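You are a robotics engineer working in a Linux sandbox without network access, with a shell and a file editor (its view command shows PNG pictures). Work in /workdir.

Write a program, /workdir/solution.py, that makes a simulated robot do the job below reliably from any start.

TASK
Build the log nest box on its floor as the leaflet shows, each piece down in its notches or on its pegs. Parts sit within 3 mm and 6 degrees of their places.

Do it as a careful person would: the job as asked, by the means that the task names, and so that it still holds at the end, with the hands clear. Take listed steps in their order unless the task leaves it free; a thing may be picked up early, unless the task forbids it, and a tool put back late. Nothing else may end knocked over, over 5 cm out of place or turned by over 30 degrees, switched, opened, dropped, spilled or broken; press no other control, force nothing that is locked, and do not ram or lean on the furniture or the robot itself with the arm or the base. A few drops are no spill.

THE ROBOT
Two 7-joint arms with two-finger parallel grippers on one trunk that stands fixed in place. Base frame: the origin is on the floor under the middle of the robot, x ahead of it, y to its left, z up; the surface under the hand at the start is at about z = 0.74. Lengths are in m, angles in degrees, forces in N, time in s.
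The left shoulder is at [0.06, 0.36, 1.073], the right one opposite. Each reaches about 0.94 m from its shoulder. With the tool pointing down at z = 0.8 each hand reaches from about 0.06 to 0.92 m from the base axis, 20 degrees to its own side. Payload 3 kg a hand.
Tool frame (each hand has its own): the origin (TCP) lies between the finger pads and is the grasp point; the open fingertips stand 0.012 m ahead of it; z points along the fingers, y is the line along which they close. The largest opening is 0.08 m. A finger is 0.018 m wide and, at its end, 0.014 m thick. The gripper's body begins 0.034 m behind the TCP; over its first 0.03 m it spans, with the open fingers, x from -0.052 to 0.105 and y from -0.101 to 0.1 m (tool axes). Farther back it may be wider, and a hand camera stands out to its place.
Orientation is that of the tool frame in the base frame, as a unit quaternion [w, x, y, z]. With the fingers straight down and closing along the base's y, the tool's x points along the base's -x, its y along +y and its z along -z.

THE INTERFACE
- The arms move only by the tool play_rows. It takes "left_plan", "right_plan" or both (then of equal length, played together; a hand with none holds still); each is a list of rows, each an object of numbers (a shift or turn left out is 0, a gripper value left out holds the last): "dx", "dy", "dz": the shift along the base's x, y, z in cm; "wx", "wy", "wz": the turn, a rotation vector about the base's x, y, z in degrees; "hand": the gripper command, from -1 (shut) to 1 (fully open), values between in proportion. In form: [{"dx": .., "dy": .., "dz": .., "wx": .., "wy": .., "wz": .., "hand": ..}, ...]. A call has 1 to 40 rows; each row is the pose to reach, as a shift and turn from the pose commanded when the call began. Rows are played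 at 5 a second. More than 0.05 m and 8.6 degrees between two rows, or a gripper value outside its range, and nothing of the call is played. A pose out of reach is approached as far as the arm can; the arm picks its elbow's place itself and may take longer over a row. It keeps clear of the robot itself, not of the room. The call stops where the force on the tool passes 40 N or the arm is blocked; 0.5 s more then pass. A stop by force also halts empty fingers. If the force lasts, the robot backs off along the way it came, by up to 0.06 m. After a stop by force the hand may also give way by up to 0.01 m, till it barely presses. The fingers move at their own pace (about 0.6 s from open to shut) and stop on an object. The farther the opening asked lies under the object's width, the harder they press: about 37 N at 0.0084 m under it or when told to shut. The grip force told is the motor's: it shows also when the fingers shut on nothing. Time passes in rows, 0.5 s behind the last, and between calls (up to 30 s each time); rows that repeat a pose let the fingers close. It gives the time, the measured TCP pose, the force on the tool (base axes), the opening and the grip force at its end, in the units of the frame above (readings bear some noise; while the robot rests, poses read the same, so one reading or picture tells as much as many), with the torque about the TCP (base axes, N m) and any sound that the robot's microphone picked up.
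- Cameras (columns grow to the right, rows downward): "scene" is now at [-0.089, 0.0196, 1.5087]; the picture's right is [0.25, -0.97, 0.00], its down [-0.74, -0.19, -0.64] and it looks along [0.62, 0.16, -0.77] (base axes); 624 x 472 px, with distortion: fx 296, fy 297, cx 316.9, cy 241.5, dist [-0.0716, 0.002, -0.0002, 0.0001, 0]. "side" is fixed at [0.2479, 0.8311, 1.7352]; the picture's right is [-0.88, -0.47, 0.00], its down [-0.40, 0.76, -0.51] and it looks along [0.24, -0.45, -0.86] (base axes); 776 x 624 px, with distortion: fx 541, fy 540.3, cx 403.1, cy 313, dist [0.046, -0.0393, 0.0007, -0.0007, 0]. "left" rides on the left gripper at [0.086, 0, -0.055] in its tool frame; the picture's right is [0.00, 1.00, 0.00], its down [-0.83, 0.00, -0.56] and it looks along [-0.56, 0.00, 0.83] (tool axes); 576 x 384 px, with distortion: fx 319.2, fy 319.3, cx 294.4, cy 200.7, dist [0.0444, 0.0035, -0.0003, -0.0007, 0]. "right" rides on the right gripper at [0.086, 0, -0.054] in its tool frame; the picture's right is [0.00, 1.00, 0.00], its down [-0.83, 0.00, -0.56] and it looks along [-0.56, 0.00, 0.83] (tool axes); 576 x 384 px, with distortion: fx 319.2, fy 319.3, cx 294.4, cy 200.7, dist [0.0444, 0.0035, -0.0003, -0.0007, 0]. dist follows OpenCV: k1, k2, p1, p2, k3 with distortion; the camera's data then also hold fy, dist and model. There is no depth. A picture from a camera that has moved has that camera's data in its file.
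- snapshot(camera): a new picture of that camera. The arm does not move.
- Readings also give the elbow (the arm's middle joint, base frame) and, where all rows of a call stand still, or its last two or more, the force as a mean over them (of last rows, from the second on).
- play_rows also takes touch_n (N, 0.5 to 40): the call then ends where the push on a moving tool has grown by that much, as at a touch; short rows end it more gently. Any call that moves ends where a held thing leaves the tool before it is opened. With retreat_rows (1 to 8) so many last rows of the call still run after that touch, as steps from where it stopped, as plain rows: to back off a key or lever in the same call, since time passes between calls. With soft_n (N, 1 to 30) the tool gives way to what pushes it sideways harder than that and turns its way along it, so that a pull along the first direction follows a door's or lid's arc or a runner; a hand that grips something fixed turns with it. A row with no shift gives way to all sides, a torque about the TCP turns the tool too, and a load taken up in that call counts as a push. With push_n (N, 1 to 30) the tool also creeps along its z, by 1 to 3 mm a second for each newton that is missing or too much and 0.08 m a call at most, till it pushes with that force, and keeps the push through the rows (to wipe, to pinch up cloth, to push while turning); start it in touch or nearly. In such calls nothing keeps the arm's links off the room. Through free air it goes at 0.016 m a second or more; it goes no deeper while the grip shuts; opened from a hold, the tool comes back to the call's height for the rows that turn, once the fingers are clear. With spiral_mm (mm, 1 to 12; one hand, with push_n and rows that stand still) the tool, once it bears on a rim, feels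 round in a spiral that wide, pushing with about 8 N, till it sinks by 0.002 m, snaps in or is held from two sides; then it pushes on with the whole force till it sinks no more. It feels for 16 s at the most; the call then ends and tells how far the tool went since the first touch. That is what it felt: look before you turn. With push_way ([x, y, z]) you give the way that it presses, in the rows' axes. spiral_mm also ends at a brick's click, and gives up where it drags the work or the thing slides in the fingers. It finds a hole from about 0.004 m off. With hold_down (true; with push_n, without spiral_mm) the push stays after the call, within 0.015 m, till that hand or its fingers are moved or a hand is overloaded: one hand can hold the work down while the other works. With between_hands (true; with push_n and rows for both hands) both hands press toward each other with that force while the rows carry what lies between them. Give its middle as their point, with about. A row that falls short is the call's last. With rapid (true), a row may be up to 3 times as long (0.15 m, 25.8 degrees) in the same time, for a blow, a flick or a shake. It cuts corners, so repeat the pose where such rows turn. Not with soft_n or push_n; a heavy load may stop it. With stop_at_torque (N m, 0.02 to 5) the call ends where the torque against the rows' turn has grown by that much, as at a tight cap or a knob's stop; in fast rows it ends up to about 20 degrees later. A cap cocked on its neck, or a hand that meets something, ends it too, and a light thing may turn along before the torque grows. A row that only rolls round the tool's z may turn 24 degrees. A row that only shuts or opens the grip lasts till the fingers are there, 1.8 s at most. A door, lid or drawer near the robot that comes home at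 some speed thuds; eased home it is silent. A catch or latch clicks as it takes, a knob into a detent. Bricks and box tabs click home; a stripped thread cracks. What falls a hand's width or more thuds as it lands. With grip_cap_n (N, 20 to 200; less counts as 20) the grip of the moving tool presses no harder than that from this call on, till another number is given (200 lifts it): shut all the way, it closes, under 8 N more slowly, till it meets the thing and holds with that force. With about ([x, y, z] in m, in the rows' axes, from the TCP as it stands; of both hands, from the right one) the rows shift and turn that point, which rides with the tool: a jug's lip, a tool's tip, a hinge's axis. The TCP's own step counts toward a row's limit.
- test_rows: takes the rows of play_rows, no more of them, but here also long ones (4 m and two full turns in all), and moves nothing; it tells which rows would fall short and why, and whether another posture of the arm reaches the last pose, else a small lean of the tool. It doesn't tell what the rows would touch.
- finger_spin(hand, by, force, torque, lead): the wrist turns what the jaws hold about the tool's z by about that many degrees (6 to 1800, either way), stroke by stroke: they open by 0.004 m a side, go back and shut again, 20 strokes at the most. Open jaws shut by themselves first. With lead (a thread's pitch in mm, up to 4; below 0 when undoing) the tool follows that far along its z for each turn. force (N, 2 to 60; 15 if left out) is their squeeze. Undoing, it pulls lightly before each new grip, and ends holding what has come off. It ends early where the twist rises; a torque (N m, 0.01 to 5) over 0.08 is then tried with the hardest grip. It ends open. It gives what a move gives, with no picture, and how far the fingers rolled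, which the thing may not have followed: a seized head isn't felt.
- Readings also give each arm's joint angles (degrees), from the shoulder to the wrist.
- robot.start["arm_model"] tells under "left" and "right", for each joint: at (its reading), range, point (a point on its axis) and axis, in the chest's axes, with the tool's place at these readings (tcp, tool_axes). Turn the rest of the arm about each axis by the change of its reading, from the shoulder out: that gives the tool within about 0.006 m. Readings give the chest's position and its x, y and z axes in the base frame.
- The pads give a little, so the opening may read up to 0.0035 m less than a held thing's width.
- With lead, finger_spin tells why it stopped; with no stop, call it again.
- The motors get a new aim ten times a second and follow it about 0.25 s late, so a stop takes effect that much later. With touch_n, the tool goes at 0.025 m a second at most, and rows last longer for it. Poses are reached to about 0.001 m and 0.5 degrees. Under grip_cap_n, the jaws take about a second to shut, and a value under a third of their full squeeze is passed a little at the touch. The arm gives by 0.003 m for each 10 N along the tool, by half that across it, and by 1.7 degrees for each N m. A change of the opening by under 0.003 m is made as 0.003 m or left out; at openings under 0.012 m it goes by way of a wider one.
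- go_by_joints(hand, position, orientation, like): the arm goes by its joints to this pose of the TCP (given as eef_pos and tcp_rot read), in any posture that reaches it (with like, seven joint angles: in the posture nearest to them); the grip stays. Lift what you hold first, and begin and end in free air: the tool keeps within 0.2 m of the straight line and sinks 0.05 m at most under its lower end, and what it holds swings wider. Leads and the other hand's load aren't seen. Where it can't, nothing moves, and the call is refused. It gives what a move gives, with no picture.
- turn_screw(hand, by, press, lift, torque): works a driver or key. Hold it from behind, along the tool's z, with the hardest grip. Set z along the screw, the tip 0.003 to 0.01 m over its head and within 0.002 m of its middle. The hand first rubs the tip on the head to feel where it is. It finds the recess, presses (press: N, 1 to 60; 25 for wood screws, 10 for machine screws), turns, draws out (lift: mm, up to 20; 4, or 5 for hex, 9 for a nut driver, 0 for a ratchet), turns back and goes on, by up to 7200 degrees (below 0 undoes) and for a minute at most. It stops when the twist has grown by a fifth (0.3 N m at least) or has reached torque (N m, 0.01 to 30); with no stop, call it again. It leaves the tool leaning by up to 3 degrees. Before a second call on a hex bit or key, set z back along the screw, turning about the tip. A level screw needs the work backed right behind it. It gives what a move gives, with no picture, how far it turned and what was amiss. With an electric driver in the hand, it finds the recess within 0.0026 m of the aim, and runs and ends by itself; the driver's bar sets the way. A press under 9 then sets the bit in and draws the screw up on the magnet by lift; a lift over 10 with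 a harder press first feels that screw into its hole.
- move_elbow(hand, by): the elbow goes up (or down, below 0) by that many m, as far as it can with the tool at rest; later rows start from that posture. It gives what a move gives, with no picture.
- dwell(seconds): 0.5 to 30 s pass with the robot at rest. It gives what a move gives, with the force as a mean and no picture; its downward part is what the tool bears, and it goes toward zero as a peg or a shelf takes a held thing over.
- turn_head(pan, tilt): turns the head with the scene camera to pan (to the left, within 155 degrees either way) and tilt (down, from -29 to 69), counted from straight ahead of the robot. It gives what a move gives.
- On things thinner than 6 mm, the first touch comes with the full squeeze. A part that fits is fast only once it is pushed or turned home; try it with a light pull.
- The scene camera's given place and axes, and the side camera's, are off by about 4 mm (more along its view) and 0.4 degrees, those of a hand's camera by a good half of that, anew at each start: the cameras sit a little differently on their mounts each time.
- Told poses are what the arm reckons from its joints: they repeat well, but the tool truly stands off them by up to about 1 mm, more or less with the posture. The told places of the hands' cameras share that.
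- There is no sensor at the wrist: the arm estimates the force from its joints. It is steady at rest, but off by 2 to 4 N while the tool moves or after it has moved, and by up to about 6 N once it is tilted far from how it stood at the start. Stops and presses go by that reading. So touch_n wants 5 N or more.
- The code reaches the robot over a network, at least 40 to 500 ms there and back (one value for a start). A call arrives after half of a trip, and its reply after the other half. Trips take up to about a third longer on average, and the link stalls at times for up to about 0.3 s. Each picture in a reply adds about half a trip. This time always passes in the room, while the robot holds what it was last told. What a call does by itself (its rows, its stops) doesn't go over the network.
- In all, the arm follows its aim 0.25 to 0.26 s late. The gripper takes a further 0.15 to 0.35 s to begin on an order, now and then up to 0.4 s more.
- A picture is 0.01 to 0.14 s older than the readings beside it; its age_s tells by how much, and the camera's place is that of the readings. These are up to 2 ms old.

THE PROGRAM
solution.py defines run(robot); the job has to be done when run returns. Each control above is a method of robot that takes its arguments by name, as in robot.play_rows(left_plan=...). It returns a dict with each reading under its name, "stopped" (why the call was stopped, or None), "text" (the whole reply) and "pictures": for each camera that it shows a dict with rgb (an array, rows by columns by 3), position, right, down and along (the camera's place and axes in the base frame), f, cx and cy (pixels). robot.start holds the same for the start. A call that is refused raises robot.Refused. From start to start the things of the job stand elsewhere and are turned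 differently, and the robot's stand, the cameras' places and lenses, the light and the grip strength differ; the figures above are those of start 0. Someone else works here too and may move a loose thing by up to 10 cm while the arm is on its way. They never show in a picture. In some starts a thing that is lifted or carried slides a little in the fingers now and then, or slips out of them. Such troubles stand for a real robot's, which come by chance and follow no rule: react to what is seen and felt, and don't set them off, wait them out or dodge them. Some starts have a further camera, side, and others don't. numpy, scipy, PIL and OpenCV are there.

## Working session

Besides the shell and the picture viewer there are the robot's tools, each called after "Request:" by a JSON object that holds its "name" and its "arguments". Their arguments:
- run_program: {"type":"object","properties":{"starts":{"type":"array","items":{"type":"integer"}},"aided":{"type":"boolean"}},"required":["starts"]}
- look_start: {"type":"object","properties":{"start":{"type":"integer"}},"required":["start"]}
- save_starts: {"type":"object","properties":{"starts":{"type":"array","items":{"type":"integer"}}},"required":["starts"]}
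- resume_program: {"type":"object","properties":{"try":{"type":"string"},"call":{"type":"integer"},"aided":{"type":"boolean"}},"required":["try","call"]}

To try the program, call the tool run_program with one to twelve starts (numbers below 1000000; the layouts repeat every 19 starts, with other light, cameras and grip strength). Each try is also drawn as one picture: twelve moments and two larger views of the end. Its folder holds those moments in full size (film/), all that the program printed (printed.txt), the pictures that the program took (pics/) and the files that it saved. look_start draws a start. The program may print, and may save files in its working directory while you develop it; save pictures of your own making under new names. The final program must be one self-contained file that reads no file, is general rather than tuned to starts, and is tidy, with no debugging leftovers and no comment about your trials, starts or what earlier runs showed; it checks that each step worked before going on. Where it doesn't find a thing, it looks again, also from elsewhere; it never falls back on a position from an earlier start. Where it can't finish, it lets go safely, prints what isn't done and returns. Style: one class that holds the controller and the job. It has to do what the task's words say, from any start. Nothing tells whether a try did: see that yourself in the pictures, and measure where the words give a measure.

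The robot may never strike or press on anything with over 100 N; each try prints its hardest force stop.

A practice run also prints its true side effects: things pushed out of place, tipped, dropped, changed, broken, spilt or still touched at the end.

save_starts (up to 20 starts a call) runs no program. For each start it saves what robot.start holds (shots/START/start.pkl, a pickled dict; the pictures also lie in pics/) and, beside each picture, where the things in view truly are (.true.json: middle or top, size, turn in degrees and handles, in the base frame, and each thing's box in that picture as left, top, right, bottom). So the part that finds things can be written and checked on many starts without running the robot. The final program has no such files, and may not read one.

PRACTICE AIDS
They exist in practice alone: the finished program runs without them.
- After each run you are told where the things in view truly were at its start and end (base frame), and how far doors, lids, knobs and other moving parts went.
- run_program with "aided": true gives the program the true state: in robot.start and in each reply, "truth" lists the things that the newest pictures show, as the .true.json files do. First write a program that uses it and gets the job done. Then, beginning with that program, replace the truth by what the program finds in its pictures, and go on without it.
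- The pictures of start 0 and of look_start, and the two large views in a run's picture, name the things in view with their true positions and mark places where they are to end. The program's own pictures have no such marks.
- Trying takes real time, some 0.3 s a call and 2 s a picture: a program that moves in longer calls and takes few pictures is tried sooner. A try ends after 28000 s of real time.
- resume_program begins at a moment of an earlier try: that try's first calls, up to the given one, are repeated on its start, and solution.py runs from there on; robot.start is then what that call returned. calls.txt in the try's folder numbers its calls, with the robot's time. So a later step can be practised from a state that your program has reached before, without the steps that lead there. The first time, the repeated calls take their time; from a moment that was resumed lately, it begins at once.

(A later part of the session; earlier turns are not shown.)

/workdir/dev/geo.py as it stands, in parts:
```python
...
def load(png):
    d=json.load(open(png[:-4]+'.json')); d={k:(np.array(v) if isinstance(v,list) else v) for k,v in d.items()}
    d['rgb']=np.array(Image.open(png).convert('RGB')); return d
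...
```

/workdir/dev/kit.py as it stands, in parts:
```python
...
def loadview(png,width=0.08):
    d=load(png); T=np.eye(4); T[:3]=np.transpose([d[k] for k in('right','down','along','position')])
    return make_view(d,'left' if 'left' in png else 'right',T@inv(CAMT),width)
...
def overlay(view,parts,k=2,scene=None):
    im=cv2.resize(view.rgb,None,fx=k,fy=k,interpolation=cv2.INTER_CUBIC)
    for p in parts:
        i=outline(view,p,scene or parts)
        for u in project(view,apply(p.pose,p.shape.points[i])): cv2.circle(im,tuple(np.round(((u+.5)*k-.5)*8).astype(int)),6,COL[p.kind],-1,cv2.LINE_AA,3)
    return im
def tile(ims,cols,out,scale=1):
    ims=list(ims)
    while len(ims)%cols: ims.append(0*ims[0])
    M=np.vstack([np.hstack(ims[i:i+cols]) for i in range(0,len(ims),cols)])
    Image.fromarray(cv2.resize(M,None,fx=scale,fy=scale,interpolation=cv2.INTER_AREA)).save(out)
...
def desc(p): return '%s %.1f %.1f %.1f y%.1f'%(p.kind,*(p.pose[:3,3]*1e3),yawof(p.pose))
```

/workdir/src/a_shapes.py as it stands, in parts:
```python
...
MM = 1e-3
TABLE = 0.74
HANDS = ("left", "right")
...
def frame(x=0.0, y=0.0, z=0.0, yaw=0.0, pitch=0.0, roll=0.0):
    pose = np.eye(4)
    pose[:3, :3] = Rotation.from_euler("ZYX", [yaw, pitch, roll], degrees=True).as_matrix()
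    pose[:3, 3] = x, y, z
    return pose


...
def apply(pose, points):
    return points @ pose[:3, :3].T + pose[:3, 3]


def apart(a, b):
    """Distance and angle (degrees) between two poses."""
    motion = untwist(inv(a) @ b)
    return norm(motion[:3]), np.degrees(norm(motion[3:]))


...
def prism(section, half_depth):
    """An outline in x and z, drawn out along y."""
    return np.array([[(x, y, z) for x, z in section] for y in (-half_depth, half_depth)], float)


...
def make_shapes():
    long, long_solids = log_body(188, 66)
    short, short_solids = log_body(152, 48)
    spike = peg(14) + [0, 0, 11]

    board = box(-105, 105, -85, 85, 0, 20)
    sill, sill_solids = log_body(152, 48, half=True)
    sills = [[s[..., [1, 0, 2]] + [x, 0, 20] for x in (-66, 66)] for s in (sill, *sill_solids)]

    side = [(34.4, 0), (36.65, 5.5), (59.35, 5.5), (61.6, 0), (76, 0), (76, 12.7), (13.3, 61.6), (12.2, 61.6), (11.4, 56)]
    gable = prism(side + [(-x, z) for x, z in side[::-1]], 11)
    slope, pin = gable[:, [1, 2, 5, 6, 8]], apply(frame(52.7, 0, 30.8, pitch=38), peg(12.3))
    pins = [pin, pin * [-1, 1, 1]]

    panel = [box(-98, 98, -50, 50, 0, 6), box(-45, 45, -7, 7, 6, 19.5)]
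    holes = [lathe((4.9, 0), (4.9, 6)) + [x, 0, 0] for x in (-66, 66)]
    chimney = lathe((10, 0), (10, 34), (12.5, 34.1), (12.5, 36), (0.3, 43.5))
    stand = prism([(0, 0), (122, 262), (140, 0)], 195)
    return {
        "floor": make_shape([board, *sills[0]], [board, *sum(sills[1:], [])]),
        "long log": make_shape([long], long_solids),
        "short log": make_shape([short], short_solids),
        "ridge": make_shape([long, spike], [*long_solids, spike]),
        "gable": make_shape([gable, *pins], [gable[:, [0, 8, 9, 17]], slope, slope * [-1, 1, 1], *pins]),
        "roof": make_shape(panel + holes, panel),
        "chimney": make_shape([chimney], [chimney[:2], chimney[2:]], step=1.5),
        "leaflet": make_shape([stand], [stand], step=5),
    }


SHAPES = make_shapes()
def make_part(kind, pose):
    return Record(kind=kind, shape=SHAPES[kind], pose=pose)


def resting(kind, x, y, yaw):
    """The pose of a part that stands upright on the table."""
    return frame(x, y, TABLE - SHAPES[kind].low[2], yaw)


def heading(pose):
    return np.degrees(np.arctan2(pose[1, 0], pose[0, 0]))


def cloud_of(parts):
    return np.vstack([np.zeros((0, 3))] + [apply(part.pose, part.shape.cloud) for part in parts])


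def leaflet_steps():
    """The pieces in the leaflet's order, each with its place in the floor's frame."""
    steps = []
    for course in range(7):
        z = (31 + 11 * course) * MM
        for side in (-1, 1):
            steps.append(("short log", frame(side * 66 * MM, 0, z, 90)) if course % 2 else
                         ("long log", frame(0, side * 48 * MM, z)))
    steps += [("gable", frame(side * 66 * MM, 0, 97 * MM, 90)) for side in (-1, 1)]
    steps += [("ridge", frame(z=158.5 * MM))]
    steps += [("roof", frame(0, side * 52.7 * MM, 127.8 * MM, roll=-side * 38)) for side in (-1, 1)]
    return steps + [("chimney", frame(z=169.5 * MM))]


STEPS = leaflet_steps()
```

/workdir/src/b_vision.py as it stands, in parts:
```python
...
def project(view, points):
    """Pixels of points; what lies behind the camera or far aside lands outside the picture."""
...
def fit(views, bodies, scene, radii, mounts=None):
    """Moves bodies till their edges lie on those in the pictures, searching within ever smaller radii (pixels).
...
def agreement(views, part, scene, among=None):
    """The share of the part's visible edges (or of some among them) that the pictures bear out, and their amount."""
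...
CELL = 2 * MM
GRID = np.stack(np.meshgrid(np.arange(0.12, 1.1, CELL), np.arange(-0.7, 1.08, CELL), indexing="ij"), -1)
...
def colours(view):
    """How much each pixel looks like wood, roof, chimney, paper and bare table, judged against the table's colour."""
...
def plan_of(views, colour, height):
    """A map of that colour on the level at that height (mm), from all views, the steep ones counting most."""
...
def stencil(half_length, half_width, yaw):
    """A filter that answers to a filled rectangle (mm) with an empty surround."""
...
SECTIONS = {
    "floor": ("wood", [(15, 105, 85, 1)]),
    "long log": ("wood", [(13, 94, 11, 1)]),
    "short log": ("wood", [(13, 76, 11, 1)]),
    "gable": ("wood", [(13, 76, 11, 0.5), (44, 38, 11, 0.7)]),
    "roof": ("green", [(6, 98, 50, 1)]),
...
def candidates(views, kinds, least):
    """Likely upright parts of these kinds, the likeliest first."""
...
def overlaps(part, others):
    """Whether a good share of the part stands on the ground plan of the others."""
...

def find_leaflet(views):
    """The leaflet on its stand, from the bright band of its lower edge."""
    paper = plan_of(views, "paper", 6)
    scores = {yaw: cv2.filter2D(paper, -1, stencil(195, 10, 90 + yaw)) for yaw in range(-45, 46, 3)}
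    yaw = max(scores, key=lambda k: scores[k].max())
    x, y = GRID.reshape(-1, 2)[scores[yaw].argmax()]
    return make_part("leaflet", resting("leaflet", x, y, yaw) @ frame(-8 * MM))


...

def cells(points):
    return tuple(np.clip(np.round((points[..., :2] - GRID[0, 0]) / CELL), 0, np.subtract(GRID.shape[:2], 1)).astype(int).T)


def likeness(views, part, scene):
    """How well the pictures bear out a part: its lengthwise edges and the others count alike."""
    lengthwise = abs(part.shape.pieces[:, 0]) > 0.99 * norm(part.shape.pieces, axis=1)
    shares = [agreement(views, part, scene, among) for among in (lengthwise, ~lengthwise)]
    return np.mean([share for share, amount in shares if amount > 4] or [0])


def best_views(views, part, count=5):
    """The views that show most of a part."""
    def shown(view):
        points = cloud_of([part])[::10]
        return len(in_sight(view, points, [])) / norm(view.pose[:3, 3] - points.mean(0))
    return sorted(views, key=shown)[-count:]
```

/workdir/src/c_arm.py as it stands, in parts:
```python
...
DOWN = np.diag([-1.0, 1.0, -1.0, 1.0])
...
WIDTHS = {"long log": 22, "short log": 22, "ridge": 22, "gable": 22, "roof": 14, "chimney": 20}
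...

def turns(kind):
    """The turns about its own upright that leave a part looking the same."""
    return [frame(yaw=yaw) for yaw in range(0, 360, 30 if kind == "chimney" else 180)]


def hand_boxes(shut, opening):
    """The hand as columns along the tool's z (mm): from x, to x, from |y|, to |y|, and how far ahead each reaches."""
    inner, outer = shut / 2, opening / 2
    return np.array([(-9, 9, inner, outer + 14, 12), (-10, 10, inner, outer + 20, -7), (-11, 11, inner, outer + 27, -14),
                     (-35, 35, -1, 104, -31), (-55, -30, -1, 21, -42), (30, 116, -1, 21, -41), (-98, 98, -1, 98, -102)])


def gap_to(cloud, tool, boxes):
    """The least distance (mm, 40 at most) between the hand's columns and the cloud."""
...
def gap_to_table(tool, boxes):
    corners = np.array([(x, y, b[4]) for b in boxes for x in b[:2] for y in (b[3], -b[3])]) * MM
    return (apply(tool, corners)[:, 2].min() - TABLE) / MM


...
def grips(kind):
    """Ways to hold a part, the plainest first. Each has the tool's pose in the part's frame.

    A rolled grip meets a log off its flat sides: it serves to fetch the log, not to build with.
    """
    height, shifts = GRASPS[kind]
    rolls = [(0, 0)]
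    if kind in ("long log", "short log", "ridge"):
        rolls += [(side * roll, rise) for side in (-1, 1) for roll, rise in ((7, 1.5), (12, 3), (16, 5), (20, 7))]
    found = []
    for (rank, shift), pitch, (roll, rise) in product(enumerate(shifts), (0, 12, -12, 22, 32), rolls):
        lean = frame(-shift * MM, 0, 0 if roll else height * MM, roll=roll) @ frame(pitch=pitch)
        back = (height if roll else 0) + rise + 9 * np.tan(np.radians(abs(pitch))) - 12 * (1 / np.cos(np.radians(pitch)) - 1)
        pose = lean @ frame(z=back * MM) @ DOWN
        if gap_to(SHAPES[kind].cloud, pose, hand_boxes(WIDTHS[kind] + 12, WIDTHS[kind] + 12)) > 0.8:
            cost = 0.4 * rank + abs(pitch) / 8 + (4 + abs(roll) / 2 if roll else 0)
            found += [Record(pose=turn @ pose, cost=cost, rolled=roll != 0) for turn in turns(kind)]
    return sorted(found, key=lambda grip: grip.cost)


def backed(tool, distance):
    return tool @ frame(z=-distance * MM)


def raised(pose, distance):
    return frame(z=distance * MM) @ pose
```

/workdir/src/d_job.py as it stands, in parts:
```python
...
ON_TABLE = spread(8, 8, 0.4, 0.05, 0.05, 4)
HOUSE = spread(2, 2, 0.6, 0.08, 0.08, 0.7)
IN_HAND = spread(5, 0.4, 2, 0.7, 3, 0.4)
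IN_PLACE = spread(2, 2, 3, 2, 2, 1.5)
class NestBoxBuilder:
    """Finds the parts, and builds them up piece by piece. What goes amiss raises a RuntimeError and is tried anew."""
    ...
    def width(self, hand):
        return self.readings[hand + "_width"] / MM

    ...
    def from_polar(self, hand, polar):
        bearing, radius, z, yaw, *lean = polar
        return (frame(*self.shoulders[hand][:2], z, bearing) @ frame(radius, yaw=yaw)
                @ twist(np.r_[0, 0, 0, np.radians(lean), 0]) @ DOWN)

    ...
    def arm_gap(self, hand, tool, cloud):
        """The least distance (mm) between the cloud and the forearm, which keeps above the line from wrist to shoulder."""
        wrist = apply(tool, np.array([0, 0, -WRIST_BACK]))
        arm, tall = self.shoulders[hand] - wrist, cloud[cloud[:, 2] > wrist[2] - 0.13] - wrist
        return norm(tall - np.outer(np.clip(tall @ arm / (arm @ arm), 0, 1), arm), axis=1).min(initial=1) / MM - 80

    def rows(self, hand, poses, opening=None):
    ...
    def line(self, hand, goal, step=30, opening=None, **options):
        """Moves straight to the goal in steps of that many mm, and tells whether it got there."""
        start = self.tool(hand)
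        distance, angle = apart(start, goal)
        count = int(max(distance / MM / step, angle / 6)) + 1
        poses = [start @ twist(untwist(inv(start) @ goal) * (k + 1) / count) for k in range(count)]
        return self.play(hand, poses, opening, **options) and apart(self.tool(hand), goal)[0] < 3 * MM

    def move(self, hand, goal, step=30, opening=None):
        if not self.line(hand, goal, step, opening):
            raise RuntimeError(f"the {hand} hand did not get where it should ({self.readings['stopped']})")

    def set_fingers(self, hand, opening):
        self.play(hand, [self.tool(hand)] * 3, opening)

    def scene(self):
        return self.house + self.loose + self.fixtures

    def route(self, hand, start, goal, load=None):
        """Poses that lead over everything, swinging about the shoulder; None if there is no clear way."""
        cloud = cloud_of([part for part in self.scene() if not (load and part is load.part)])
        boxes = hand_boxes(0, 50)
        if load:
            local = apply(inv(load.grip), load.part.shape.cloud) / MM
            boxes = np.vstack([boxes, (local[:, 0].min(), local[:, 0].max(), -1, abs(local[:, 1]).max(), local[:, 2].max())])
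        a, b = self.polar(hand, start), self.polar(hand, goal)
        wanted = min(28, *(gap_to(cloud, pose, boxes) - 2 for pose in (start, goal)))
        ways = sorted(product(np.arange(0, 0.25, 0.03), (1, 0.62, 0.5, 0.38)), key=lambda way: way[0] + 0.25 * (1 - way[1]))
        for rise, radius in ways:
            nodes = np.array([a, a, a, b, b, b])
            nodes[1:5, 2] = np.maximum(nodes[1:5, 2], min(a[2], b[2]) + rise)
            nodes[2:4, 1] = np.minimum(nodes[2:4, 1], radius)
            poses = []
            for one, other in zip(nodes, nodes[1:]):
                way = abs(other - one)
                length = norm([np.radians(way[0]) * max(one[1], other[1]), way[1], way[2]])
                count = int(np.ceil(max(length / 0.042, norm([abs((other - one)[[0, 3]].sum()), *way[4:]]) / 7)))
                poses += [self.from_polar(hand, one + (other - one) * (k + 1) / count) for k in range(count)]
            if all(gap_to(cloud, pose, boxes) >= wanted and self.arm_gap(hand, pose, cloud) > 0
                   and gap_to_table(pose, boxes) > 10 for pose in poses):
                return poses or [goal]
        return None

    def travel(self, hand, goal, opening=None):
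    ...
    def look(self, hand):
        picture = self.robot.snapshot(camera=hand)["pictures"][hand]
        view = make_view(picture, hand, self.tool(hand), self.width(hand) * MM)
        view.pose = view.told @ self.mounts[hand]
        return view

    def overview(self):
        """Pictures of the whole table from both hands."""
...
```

View /workdir/v/a.png

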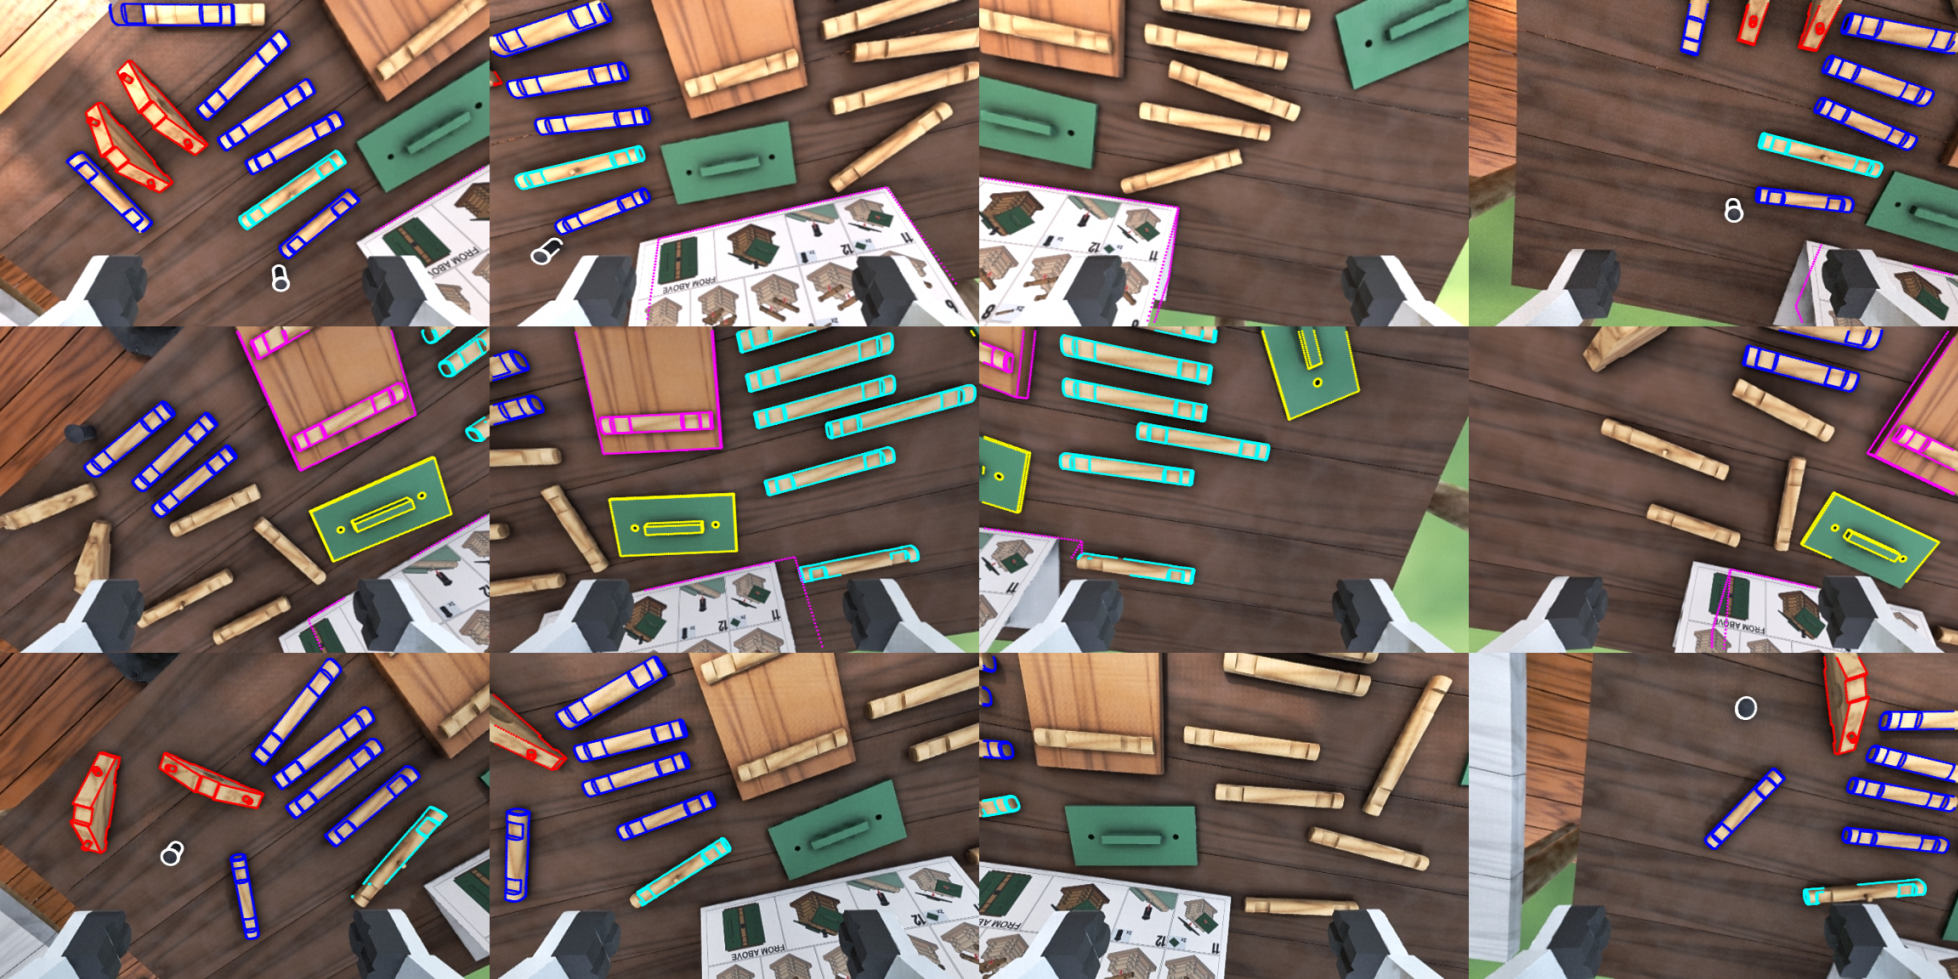

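```bash
cd /workdir; python3 - <<'E'
s=open('src/b_vision.py').read()
old=s[s.index("def find_leaflet("):s.index("def cells(")]
new='''def hull_of(mask, share):
    """The convex hull of a map's larger patches."""
    rims = cv2.findContours(mask.astype(np.uint8), cv2.RETR_EXTERNAL, cv2.CHAIN_APPROX_SIMPLE)[0]
    if not rims:
        raise RuntimeError("the table or the leaflet was not seen")
    least = share * max(map(cv2.contourArea, rims))
    points = np.vstack([rim for rim in rims if cv2.contourArea(rim) >= least])
    return cv2.fillConvexPoly(np.zeros(mask.shape, np.float32), cv2.convexHull(points), 1)


def find_ground(views):
    """A map of the table's top."""
    return hull_of(cv2.morphologyEx(plan_of(views, "bare", 0), cv2.MORPH_OPEN, np.ones((25, 25))) > 0.6, 0.15)


def find_leaflet(views, ground):
    """The leaflet on its stand, from the lower edge of its bright patch."""
    paper = hull_of(plan_of(views, "paper", 4) * ground > 0.5, 0.2)
    scores = {yaw: cv2.filter2D(paper, -1, stencil(200, 8, 90 + yaw)) for yaw in range(-45, 46)}
    yaw = max(scores, key=lambda k: scores[k].max())
    x, y = GRID.reshape(-1, 2)[scores[yaw].argmax()]
    return make_part("leaflet", resting("leaflet", x, y, yaw) @ frame(-10 * MM))


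'''
s=s.replace(old,new)
open('src/b_vision.py','w').write(s)
E
cat > dev/t3.py <<'E'
from kit import *
ims=[]
for s in map(int,sys.argv[1:]):
    views=[loadview(f) for f in sorted(glob.glob(f'runs/007_start{s}/pics/*.png')) if '000_' not in f]
    for v in views: v.colours=colours(v)
    ground=find_ground(views); leaf=find_leaflet(views,ground); print(desc(leaf))
    im=(np.dstack([plan_of(views,'paper',4),ground*.3,plan_of(views,'bare',0)*.5])*255).astype(np.uint8)
    i,j=cells(apply(leaf.pose,leaf.shape.points)); im[i,j]=255
    ims.append(cv2.resize(im,(624,344),interpolation=cv2.INTER_AREA))
    v=loadview(f'runs/007_start{s}/pics/000_scene.png'); v.free[:]=1; o=overlay(v,[leaf],3); c=project(v,apply(leaf.pose,np.array([[.06,0,.13]])))[0].astype(int)*3
    o=cv2.getRectSubPix(o,(624,344),tuple(map(float,c))); ims.append(o)
tile(ims,4,'v/a.png',0.8)
E
python3 dev/t3.py 0 2 3 5 8 18
```

```text
leaflet 1034.0 212.2 740.0 y-1.0
leaflet 1054.1 117.4 740.0 y-8.0
leaflet 1054.1 137.4 740.0 y-8.0
leaflet 868.0 18.3 740.0 y-2.0
leaflet 884.0 306.2 740.0 y-1.0
leaflet 840.0 108.0 740.0 y0.0
```

View /workdir/v/a.png

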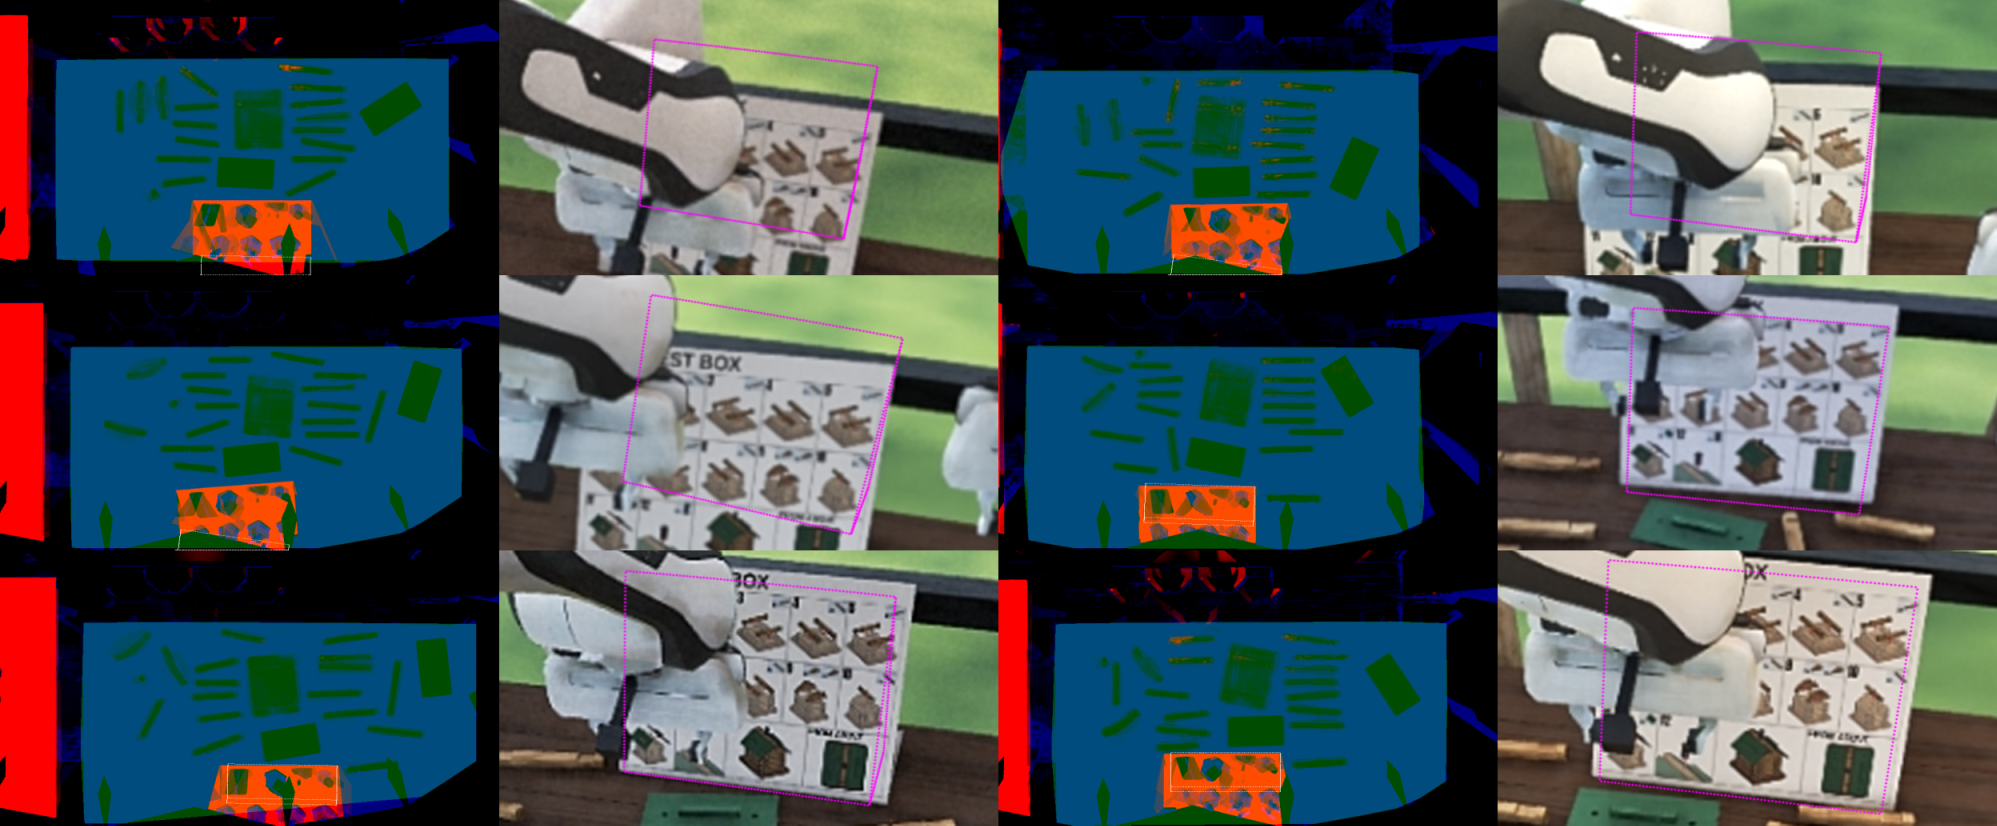

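```bash
cd /workdir; python3 - <<'E'
s=open('src/b_vision.py').read()
old=s[s.index("def find_leaflet("):s.index("def cells(")]
new='''def find_leaflet(views, ground):
    """The leaflet on its stand, from the two near corners of its bright patch."""
    paper = GRID[hull_of(plan_of(views, "paper", 2) * ground > 0.5, 0.2) > 0]
    right, left = (paper[(paper @ [1, side * 0.6]).argmin()] for side in (1, -1))
    x, y = left - right
    return make_part("leaflet", resting("leaflet", *(left + right) / 2, np.degrees(np.arctan2(-x, y))))


'''
s=s.replace(old,new)
open('src/b_vision.py','w').write(s)
s=open('src/a_shapes.py').read()
s=s.replace("prism([(0, 0), (122, 262), (140, 0)], 195)","prism([(0, 0), (125, 270), (150, 0)], 210)")
open('src/a_shapes.py','w').write(s)
E
python3 - <<'E'
import re
s=open('/workdir/dev/t3.py').read()
s=s[:s.index("    im=(np")]+'''    v=loadview(f'runs/007_start{s}/pics/000_scene.png'); v.free[:]=1; o=overlay(v,[leaf],3); c=project(v,apply(leaf.pose,np.array([[.06,0,.13]])))[0].astype(int)*3
    o=cv2.getRectSubPix(o,(576,384),tuple(map(float,c))); ims+=[o,overlay(views[5],[leaf],1),overlay(views[11],[leaf],1)]
tile(ims,3,'v/a.png',0.7)
'''
open('/workdir/dev/t3.py','w').write(s)
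E
python3 dev/t3.py 0 3 5 18
```

```text
leaflet 836.0 199.0 740.0 y0.0
leaflet 872.0 137.0 740.0 y4.4
leaflet 874.0 7.0 740.0 y0.0
leaflet 847.0 99.0 740.0 y0.3
```

View /workdir/v/a.png

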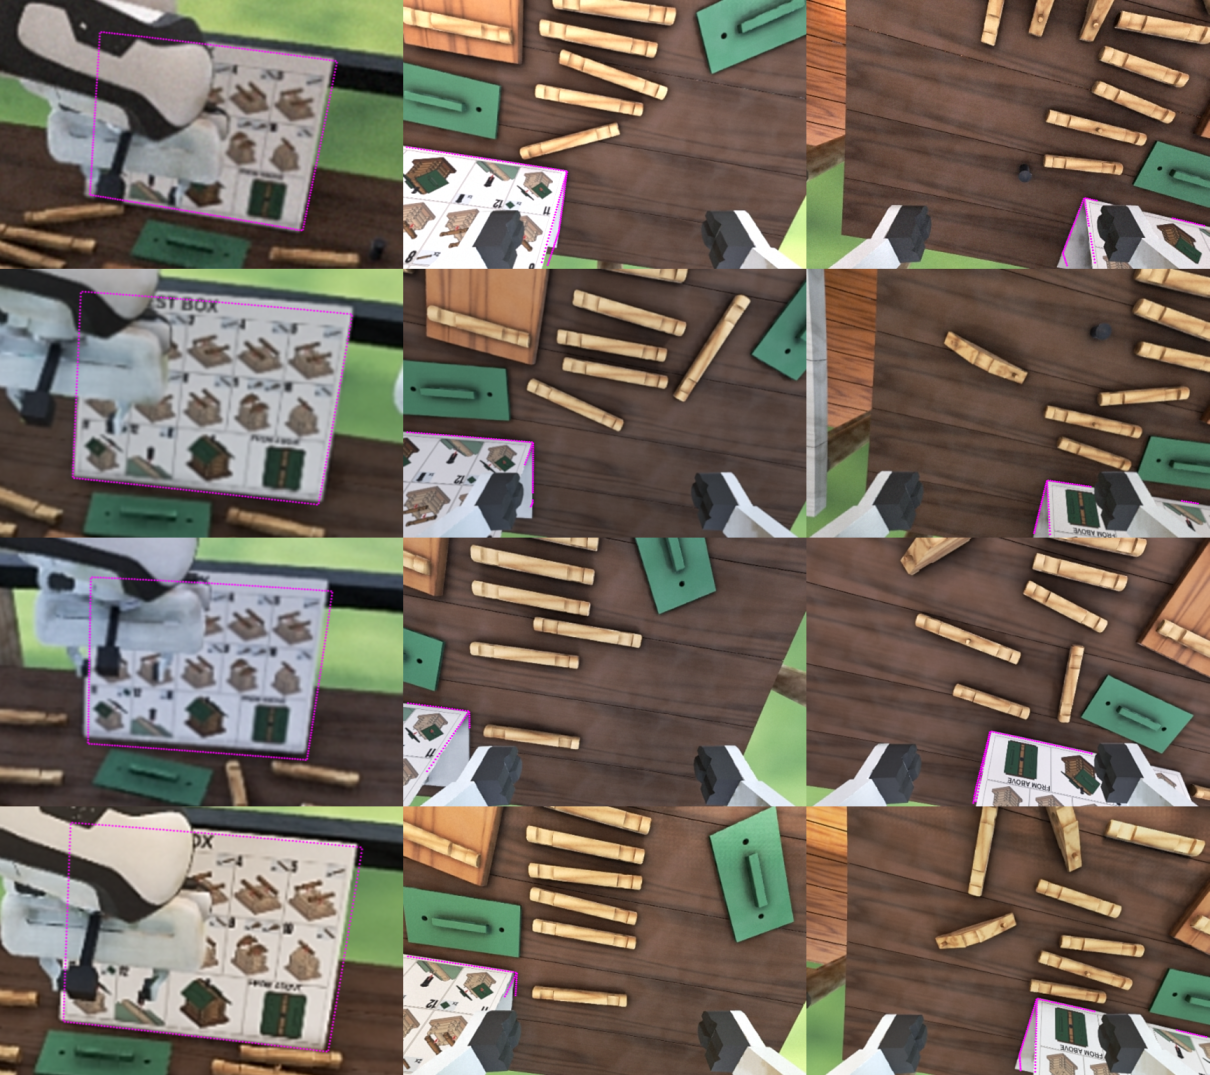

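```bash
cd /workdir; sed -i 's/(125, 270), (150, 0)\]/(125, 270), (250, 0)]/' src/a_shapes.py; python3 - <<'E'
s=open('src/c_arm.py').read()
s=s.replace("found += [Record(pose=turn @ pose, cost=cost, rolled=roll != 0) for turn in turns(kind)]","found.append(Record(pose=pose, cost=cost, rolled=roll != 0))")
s=s.replace("def turns(kind):","@cache\ndef turns(kind):")
open('src/c_arm.py','w').write(s)
s=open('src/a_shapes.py').read()
s=s.replace('''def leaflet_steps():''','''def without(parts, *left_out):
    return [part for part in parts if all(part is not other for other in left_out)]


def distance(part, other):
    return norm((part.pose - other.pose)[:2, 3])


def leaflet_steps():''')
open('src/a_shapes.py','w').write(s)
s=open('src/d_job.py').read()
s=s.replace("distance, angle = apart(start, goal)\n        count = int(max(distance / MM / step","length, angle = apart(start, goal)\n        count = int(max(length / MM / step")
s=s.replace("cloud = cloud_of([part for part in self.scene() if not (load and part is load.part)])","cloud = cloud_of(without(self.scene(), load and load.part))")
open('src/d_job.py','w').write(s)
E
cat > src/e_job.py <<'E'

    def survey(self):
        """Finds the table, the leaflet, the house and the loose parts anew."""
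        views = self.overview()
        self.ground = find_ground(views)
        self.fixtures = [find_leaflet(views, self.ground)]
        guesses = [part for part in candidates(views, SECTIONS, 0.45) if self.ground[cells(part.pose[:3, 3])]]
        first = not self.house
        if first:
            likeliest = []
            for part in guesses:
                if len(likeliest) < 14 and not overlaps(part, likeliest):
                    likeliest.append(part)
            fit(views, [([part], ON_TABLE) for part in likeliest], self.fixtures, (6, 5, 4, 3, 2, 2), self.mounts)
        self.find_house(views, [part.pose for part in guesses if part.kind == "floor"])
        self.find_loose(views, [part for part in guesses if part.kind != "floor"])
        if first:
            self.calibrate(views)

    def calibrate(self, views):
        """Finds how each camera truly sits on its hand, with close views from two sides."""
        for hand, other in (HANDS[::-1], HANDS):
            self.park(other)
            middle = self.shoulders[hand][:2] * [1, 0.6] + [0.42, 0]
            spot = min((part.pose[:2, 3] for part in self.house + self.loose), key=lambda at: norm(at - middle))
            for yaw in (-80, 80):
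                self.travel(hand, frame(*spot, TABLE + 0.15, yaw) @ frame(pitch=8) @ DOWN, 80)
                views.append(self.look(hand))
        bodies = [([part], ON_TABLE) for part in self.house + self.loose]
        fit(views, bodies, self.scene(), (8, 5, 3, 2, 2, 2), self.mounts)

    def house_at(self, pose, count):
        """The floor, lying flat at that place, with so many pieces on it."""
        floor = resting("floor", *pose[:2, 3], heading(pose))
        return [make_part("floor", floor)] + [make_part(kind, floor @ place) for kind, place in STEPS[:count]]

    def find_house(self, views, poses):
        for pose in [part.pose for part in self.house[:1]] + poses:
            if self.house and pose[:3, 0] @ self.house[0].pose[:3, 0] < 0:
                pose = pose @ frame(yaw=180)
            house = self.house_at(pose, len(self.house[1:]))
            near = best_views(views, house[0])
            fit(near, [(house, ON_TABLE)], house + self.fixtures, (8, 6, 4, 3, 2))
            if likeness(near, house[0], house + self.fixtures) > 0.65:
                self.house = house
                return
        raise RuntimeError("the floor was not found")

    def find_loose(self, views, guesses):
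        bars = ("long log", "short log", "gable")
        self.loose = []
        for guess in guesses:
            if overlaps(guess, self.scene()):
                continue
            near = best_views(views, guess)
            options = [make_part(kind, resting(kind, *guess.pose[:2, 3], heading(guess.pose)))
                       for kind in (bars if guess.kind in bars else [guess.kind])]
            for part in options:
                fit(near, [([part], ON_TABLE)], self.scene(), (8, 6, 4, 3, 2))
                part.likeness = likeness(near, part, self.scene())
            best = max(options, key=lambda part: part.likeness)
            if best.likeness > 0.72 and not overlaps(best, self.scene()):
                self.loose.append(best)
        for part in self.loose:
            if part.kind == "long log" and self.has_peg(views, part):
                part.kind, part.shape = "ridge", SHAPES["ridge"]

    def has_peg(self, views, log):
        ridge = make_part("ridge", log.pose)
        return agreement(views, ridge, without(self.scene(), log), ridge.shape.points[:, 2] > 12.5 * MM)[0] > 0.6

    # ------------------------------------------------------------ planning

    def berth(self, hand, tool, kind, cloud):
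        """What it costs to have the hand there with a part between its fingers, and the opening that suits best."""
        strain, best = self.strain(hand, tool), (np.inf, None)
        if strain < np.inf and self.arm_gap(hand, tool, cloud) > 0:
            for play in (1.5, 2.5, 3.5, 5, 8):
                boxes = hand_boxes(WIDTHS[kind], WIDTHS[kind] + 2 * play)
                gap = gap_to(cloud, tool, boxes)
                if gap <= 0 or gap_to_table(tool, boxes) < 0.4:
                    break
                best = min(best, (strain + 6 / (gap + 0.5) + 4 / play, WIDTHS[kind] + 2 * play))
        return best

    def holds(self, part, obstacles, hands=HANDS, rolled=False):
        """Ways to take a part up, the plainest grips first."""
        cloud = cloud_of([other for other in without(obstacles, part) if distance(other, part) < 0.45])
        for grip, turn, hand in product(grips(part.kind), turns(part.kind), hands):
            if grip.rolled == rolled:
                cost, opening = self.berth(hand, part.pose @ turn @ grip.pose, part.kind, cloud)
                if opening:
                    yield Record(part=part, hand=hand, turn=turn, grip=grip.pose, opening=opening, cost=grip.cost + cost)

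    def is_free(self, part, obstacles, hands=HANDS, limit=9):
        return any(hold.cost < limit for hold in self.holds(part, obstacles, hands))

    def carries(self, holds, goal):
        """The plans that take a part from one of these holds to the goal."""
        cloud = cloud_of(without(self.scene(), holds[0].part)) if holds else None
        for hold in holds:
            for turn in turns(hold.part.kind):
                cost, opening = self.berth(hold.hand, goal @ turn @ hold.grip, hold.part.kind, cloud)
                if opening:
                    yield Record(**{**vars(hold), "cost": hold.cost + cost}, goal=goal @ turn, release=opening)

    def first_workable(self, plans):
        """The cheapest of the plans whose whole way is clear and within the arm's reach."""
        for plan in sorted(plans, key=lambda plan: plan.cost)[:25]:
            self.park(HANDS[plan.hand == "left"])
            take, put = plan.part.pose @ plan.turn @ plan.grip, plan.goal @ plan.grip
            there = self.route(plan.hand, self.tool(plan.hand), backed(take, 90))
            across = self.route(plan.hand, backed(take, 90), plan.goal @ frame(z=0.07) @ plan.grip, plan)
            if there and across:
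                poses = there[::-5][::-1] + [take] + across[::5] + across[-1:] + [put]
                if not any("fall short" in key for key in self.robot.test_rows(**self.rows(plan.hand, poses))):
                    return plan
        return None

    def free_spots(self, part, obstacles):
        """Poses on the open table for a part, roomy and near ones first."""
        free = cv2.erode(self.ground.astype(np.uint8), np.ones((31, 31)))
        free[cells(cloud_of(obstacles))] = 0
        room = cv2.distanceTransform(free, cv2.DIST_L2, 5) * CELL
        wanted = 0.12 if part.kind == "gable" else 0.05
        places, spots = GRID[::12, ::12].reshape(-1, 2), []
        way = norm(places - part.pose[:2, 3], axis=1) + norm(places - self.house[0].pose[:2, 3], axis=1)
        for yaw in range(0, 180, 180 if part.kind == "chimney" else 30):
            footprint = apply(frame(yaw=yaw), part.shape.cloud[::7])[:, :2]
            gap = room[cells(places[:, None] + footprint)].min(0)
            spots += [(way[i] - 15 * min(gap[i], wanted), *places[i], yaw) for i in np.flatnonzero(gap > 0.022)]
        return (resting(part.kind, *spot[1:]) for spot in sorted(spots))

    def plan_aside(self, part, rolled=False):
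        """A plan that moves a part to where the hand nearer the house can take it at ease till the end."""
        builder = min(HANDS, key=lambda hand: norm((self.shoulders[hand] - self.house[0].pose[:3, 3])[:2]))
        obstacles = self.house_at(self.house[0].pose, len(STEPS)) + without(self.loose, part) + self.fixtures
        holds = sorted(islice(self.holds(part, self.scene(), rolled=rolled), 30), key=lambda hold: hold.cost)[:6]
        plans = []
        for spot in self.free_spots(part, obstacles) if holds else ():
            if 0.32 < norm((spot[:3, 3] - self.shoulders[builder])[:2]) < 0.74:
                options = list(self.carries(holds, spot))
                if options and self.is_free(make_part(part.kind, spot), obstacles, [builder], limit=3):
                    plans.append(options)
            if len(plans) == 4:
                break
        return self.first_workable(sum(plans, []))

    def plan_next(self):
        """The next thing to do: a plan, and whether it builds. Else it fetches a part or clears one away."""
        kind, place = STEPS[len(self.house) - 1]
        floor = self.house[0]
        now = self.house + self.fixtures
        then = now + [make_part(kind, floor.pose @ place)]
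        hemmed = [part for part in self.loose
                  if distance(part, floor) < 0.3 and not self.is_free(part, then) and self.is_free(part, now)]
        parts = [part for part in hemmed if part.kind == kind][:1] or [part for part in self.loose if part.kind == kind]
        if not parts:
            raise RuntimeError(f"no {kind} was found")
        for part in without(hemmed, *parts):
            if plan := self.plan_aside(part):
                return plan, False

        house, plans = cKDTree(cloud_of([floor])), []
        for part in parts:
            for plan in self.carries(list(islice(self.holds(part, self.scene()), 16)), floor.pose @ place):
                plan.cost += 15 * min(house.query(part.pose[:3, 3])[0], 0.16)
                plans.append(plan)
        if plan := self.first_workable([plan for plan in plans if plan.cost < 16]):
            return plan, True

        blockers = [other for part in parts for other in without(self.loose, part) if distance(part, other) < 0.2
                    and not self.is_free(part, self.scene()) and self.is_free(part, without(self.scene(), other))]
        for part, rolled in [(part, False) for part in blockers + parts] + [(part, True) for part in parts]:
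            if plan := self.plan_aside(part, rolled):
                return plan, False
        raise RuntimeError(f"no hand can get at a {kind}")

    # ------------------------------------------------------------ handling

    def pick(self, plan):
        hand, part = plan.hand, plan.part
        part.pose = part.pose @ plan.turn
        self.travel(hand, backed(part.pose @ plan.grip, 90), plan.opening)
        views = [self.look(hand)]
        near = [other for other in self.loose if distance(other, part) < 0.16]
        fit(views, [([other], ON_TABLE) for other in near], self.scene(), (10, 7, 5, 3, 2, 2))
        if likeness(views, part, self.scene()) < 0.6:
            raise RuntimeError(f"the {part.kind} is no longer where it was")
        for other in near:
            share, amount = agreement(views, other, self.scene())
            if amount > 60 and share < 0.4:
                raise RuntimeError(f"a {other.kind} is no longer where it was")
        tool = part.pose @ plan.grip
        self.move(hand, backed(tool, 32))
        if not self.line(hand, tool, step=4, touch_n=8):
            raise RuntimeError(f"the fingers met something beside the {part.kind}")
        self.set_fingers(hand, 0)
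        if not -2.5 < self.width(hand) - WIDTHS[part.kind] < 2.5:
            raise RuntimeError(f"the fingers did not close on the {part.kind}")
        self.loose = without(self.loose, part)
        self.held = Record(hand=hand, part=part, grip=plan.grip)
        self.move(hand, backed(tool, 20), step=8)
        self.move(hand, backed(tool, 90))

    def sight(self, radii):
        """Measures, in one picture, how the held part sits in the fingers and where the house stands."""
        hand, part = self.held.hand, self.held.part
        views = [self.look(hand)]
        part.pose = self.tool(hand) @ inv(self.held.grip)
        self.house = self.house_at(self.house[0].pose, len(self.house) - 1)
        fit(views, [(self.house, HOUSE), ([part], IN_HAND)], self.scene() + [part], radii)
        self.held.grip = inv(part.pose) @ self.tool(hand)
        return views

    def lower(self, goal):
        """Brings the held part down onto the goal by touch, and tells how many mm it stays short."""
        hand, tool = self.held.hand, goal @ frame(z=-0.3 * MM) @ self.held.grip
        self.line(hand, tool, step=2, touch_n=8)
        return (inv(goal) @ self.tool(hand) @ inv(self.held.grip))[2, 3] / MM

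    def release(self, opening):
        """Lets go and draws the hand back."""
        hand, self.held = self.held.hand, None
        self.set_fingers(hand, opening)
        tool = self.tool(hand)
        self.move(hand, backed(tool, 24), step=8)
        self.move(hand, backed(tool, 90))

    def set_down(self, plan):
        hand, part = plan.hand, plan.part
        self.travel(hand, raised(plan.goal, 70) @ self.held.grip)
        self.sight((16, 10, 6, 4, 3, 2))
        self.move(hand, raised(plan.goal, 15) @ self.held.grip)
        self.lower(plan.goal)
        self.release(plan.release)
        part.pose = plan.goal
        self.loose.append(part)
        views = [self.look(hand)]
        fit(views, [([part], ON_TABLE)], self.scene(), (12, 8, 5, 3, 2, 2))
        if likeness(views, part, self.scene()) < 0.6:
            raise RuntimeError(f"the {part.kind} does not lie where it was put")

    def build_in(self, plan):
        hand, part = plan.hand, plan.part
        place = inv(self.house[0].pose) @ plan.goal

        def over(height):
            return self.house[0].pose @ place @ frame(z=height * MM) @ self.held.grip

        self.travel(hand, over(70))
        self.sight((16, 10, 6, 4, 3, 2))
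        for _ in range(3):
            self.move(hand, over(22))
            self.sight((8, 5, 3, 2, 2))
            self.move(hand, over(17))
            if self.lower(self.house[0].pose @ place) < 1.8:
                break
        else:
            raise RuntimeError(f"the {part.kind} does not go down")
        self.release(plan.release)
        views = [self.look(hand)]
        part.pose = self.house[0].pose @ place
        fit(views, [(self.house, HOUSE), ([part], IN_PLACE)], self.scene() + [part], (10, 7, 5, 3, 2, 2))
        off, angle = apart(part.pose, self.house[0].pose @ place)
        if off > 2.5 * MM or angle > 4 or likeness(views, part, self.scene()) < 0.4:
            raise RuntimeError(f"the {part.kind} does not sit in its place")
        self.house = self.house_at(self.house[0].pose, len(self.house))

    # ------------------------------------------------------------ the job

    def build(self):
        self.survey()
        while len(self.house) <= len(STEPS):
            plan, builds = self.plan_next()
            self.pick(plan)
            self.build_in(plan) if builds else self.set_down(plan)
        for hand in HANDS:
            self.park(hand)


def run(robot):
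    NestBoxBuilder(robot).build()
E
cat > dev/t4.py <<'E'
# offline: identification on saved overviews, then the planner with a fake robot
from kit import *
class Fake:
    def __init__(s,st): s.start=pickle.load(open(f'shots/{st}/start.pkl','rb'))
    def test_rows(s,**k): return {}
def surveyed(s,run='007'):
    f=f'/tmp/sv{s}.pkl'; job=NestBoxBuilder(Fake(s))
    if not os.path.exists(f):
        views=[loadview(f) for f in sorted(glob.glob(f'runs/{run}_start{s}/pics/*.png')) if '000_' not in f][:14]
        for v in views: v.colours=colours(v)
        job.overview=lambda:views; job.calibrate=lambda v:0
        job.survey()
        pickle.dump(([(p.kind,p.pose) for p in job.scene()],job.ground),open(f,'wb'))
        print('likeness',np.round([p.likeness for p in job.loose],2))
    P,job.ground=pickle.load(open(f,'rb')); P=[make_part(*p) for p in P]; job.house,job.loose,job.fixtures=P[:1],P[1:-1],P[-1:]
    def park(h):
        T=job.from_polar(h,(42*np.sign(job.shoulders[h][1]),.38,1.08,0,0,16)); job.readings[h+'_eef_pos']=T[:3,3]; job.readings[h+'_tcp_rot']=np.roll(Rotation.from_matrix(T[:3,:3]).as_quat(),1)
    job.park=park; park('left'); park('right')
    return job
if __name__=='__main__':
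  from collections import Counter
  for s in map(int,sys.argv[1:]):
    job=surveyed(s); print('==',s,dict(Counter(p.kind for p in job.loose))); t0=time.time(); out=[]
    while len(job.house)<=len(STEPS):
        try: plan,b=job.plan_next()
        except RuntimeError as e: print('FAIL',e); break
        p=plan.part; e=Rotation.from_matrix((plan.grip@DOWN)[:3,:3]).as_euler('XYZ',degrees=True)
        out.append('%s%s %s c%.1f o%d%s'%('' if b else 'ASIDE(%.2f,%.2f) '%tuple(plan.goal[:2,3]),plan.hand[0],p.kind[:5],plan.cost,plan.opening,' r%dp%d'%(round(e[0]),round(e[1])) if abs(e).max()>1 else ''))
        if b: job.loose=without(job.loose,p); job.house=job.house_at(job.house[0].pose,len(job.house))
        else: p.pose=plan.goal
        if len(out)>35: break
    print('; '.join(out),'| t %.0f'%(time.time()-t0))
E
python3 dev/t4.py 0 2 3 5 8 18
```

```text
Traceback (most recent call last):
  File "/workdir/dev/t4.py", line 2, in <module>
    from kit import *
  File "/workdir/dev/kit.py", line 7, in <module>
    for f in sorted(glob.glob('/workdir/src/[a-y]_*.py')): exec(compile(open(f).read(),f,'exec'),G)
                                                                ~~~~~~~^^^^^^^^^^^^^^^^^^^^^^^^^
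  File "/workdir/src/e_job.py", line 2
    def survey(self):
IndentationError: unexpected indent
```

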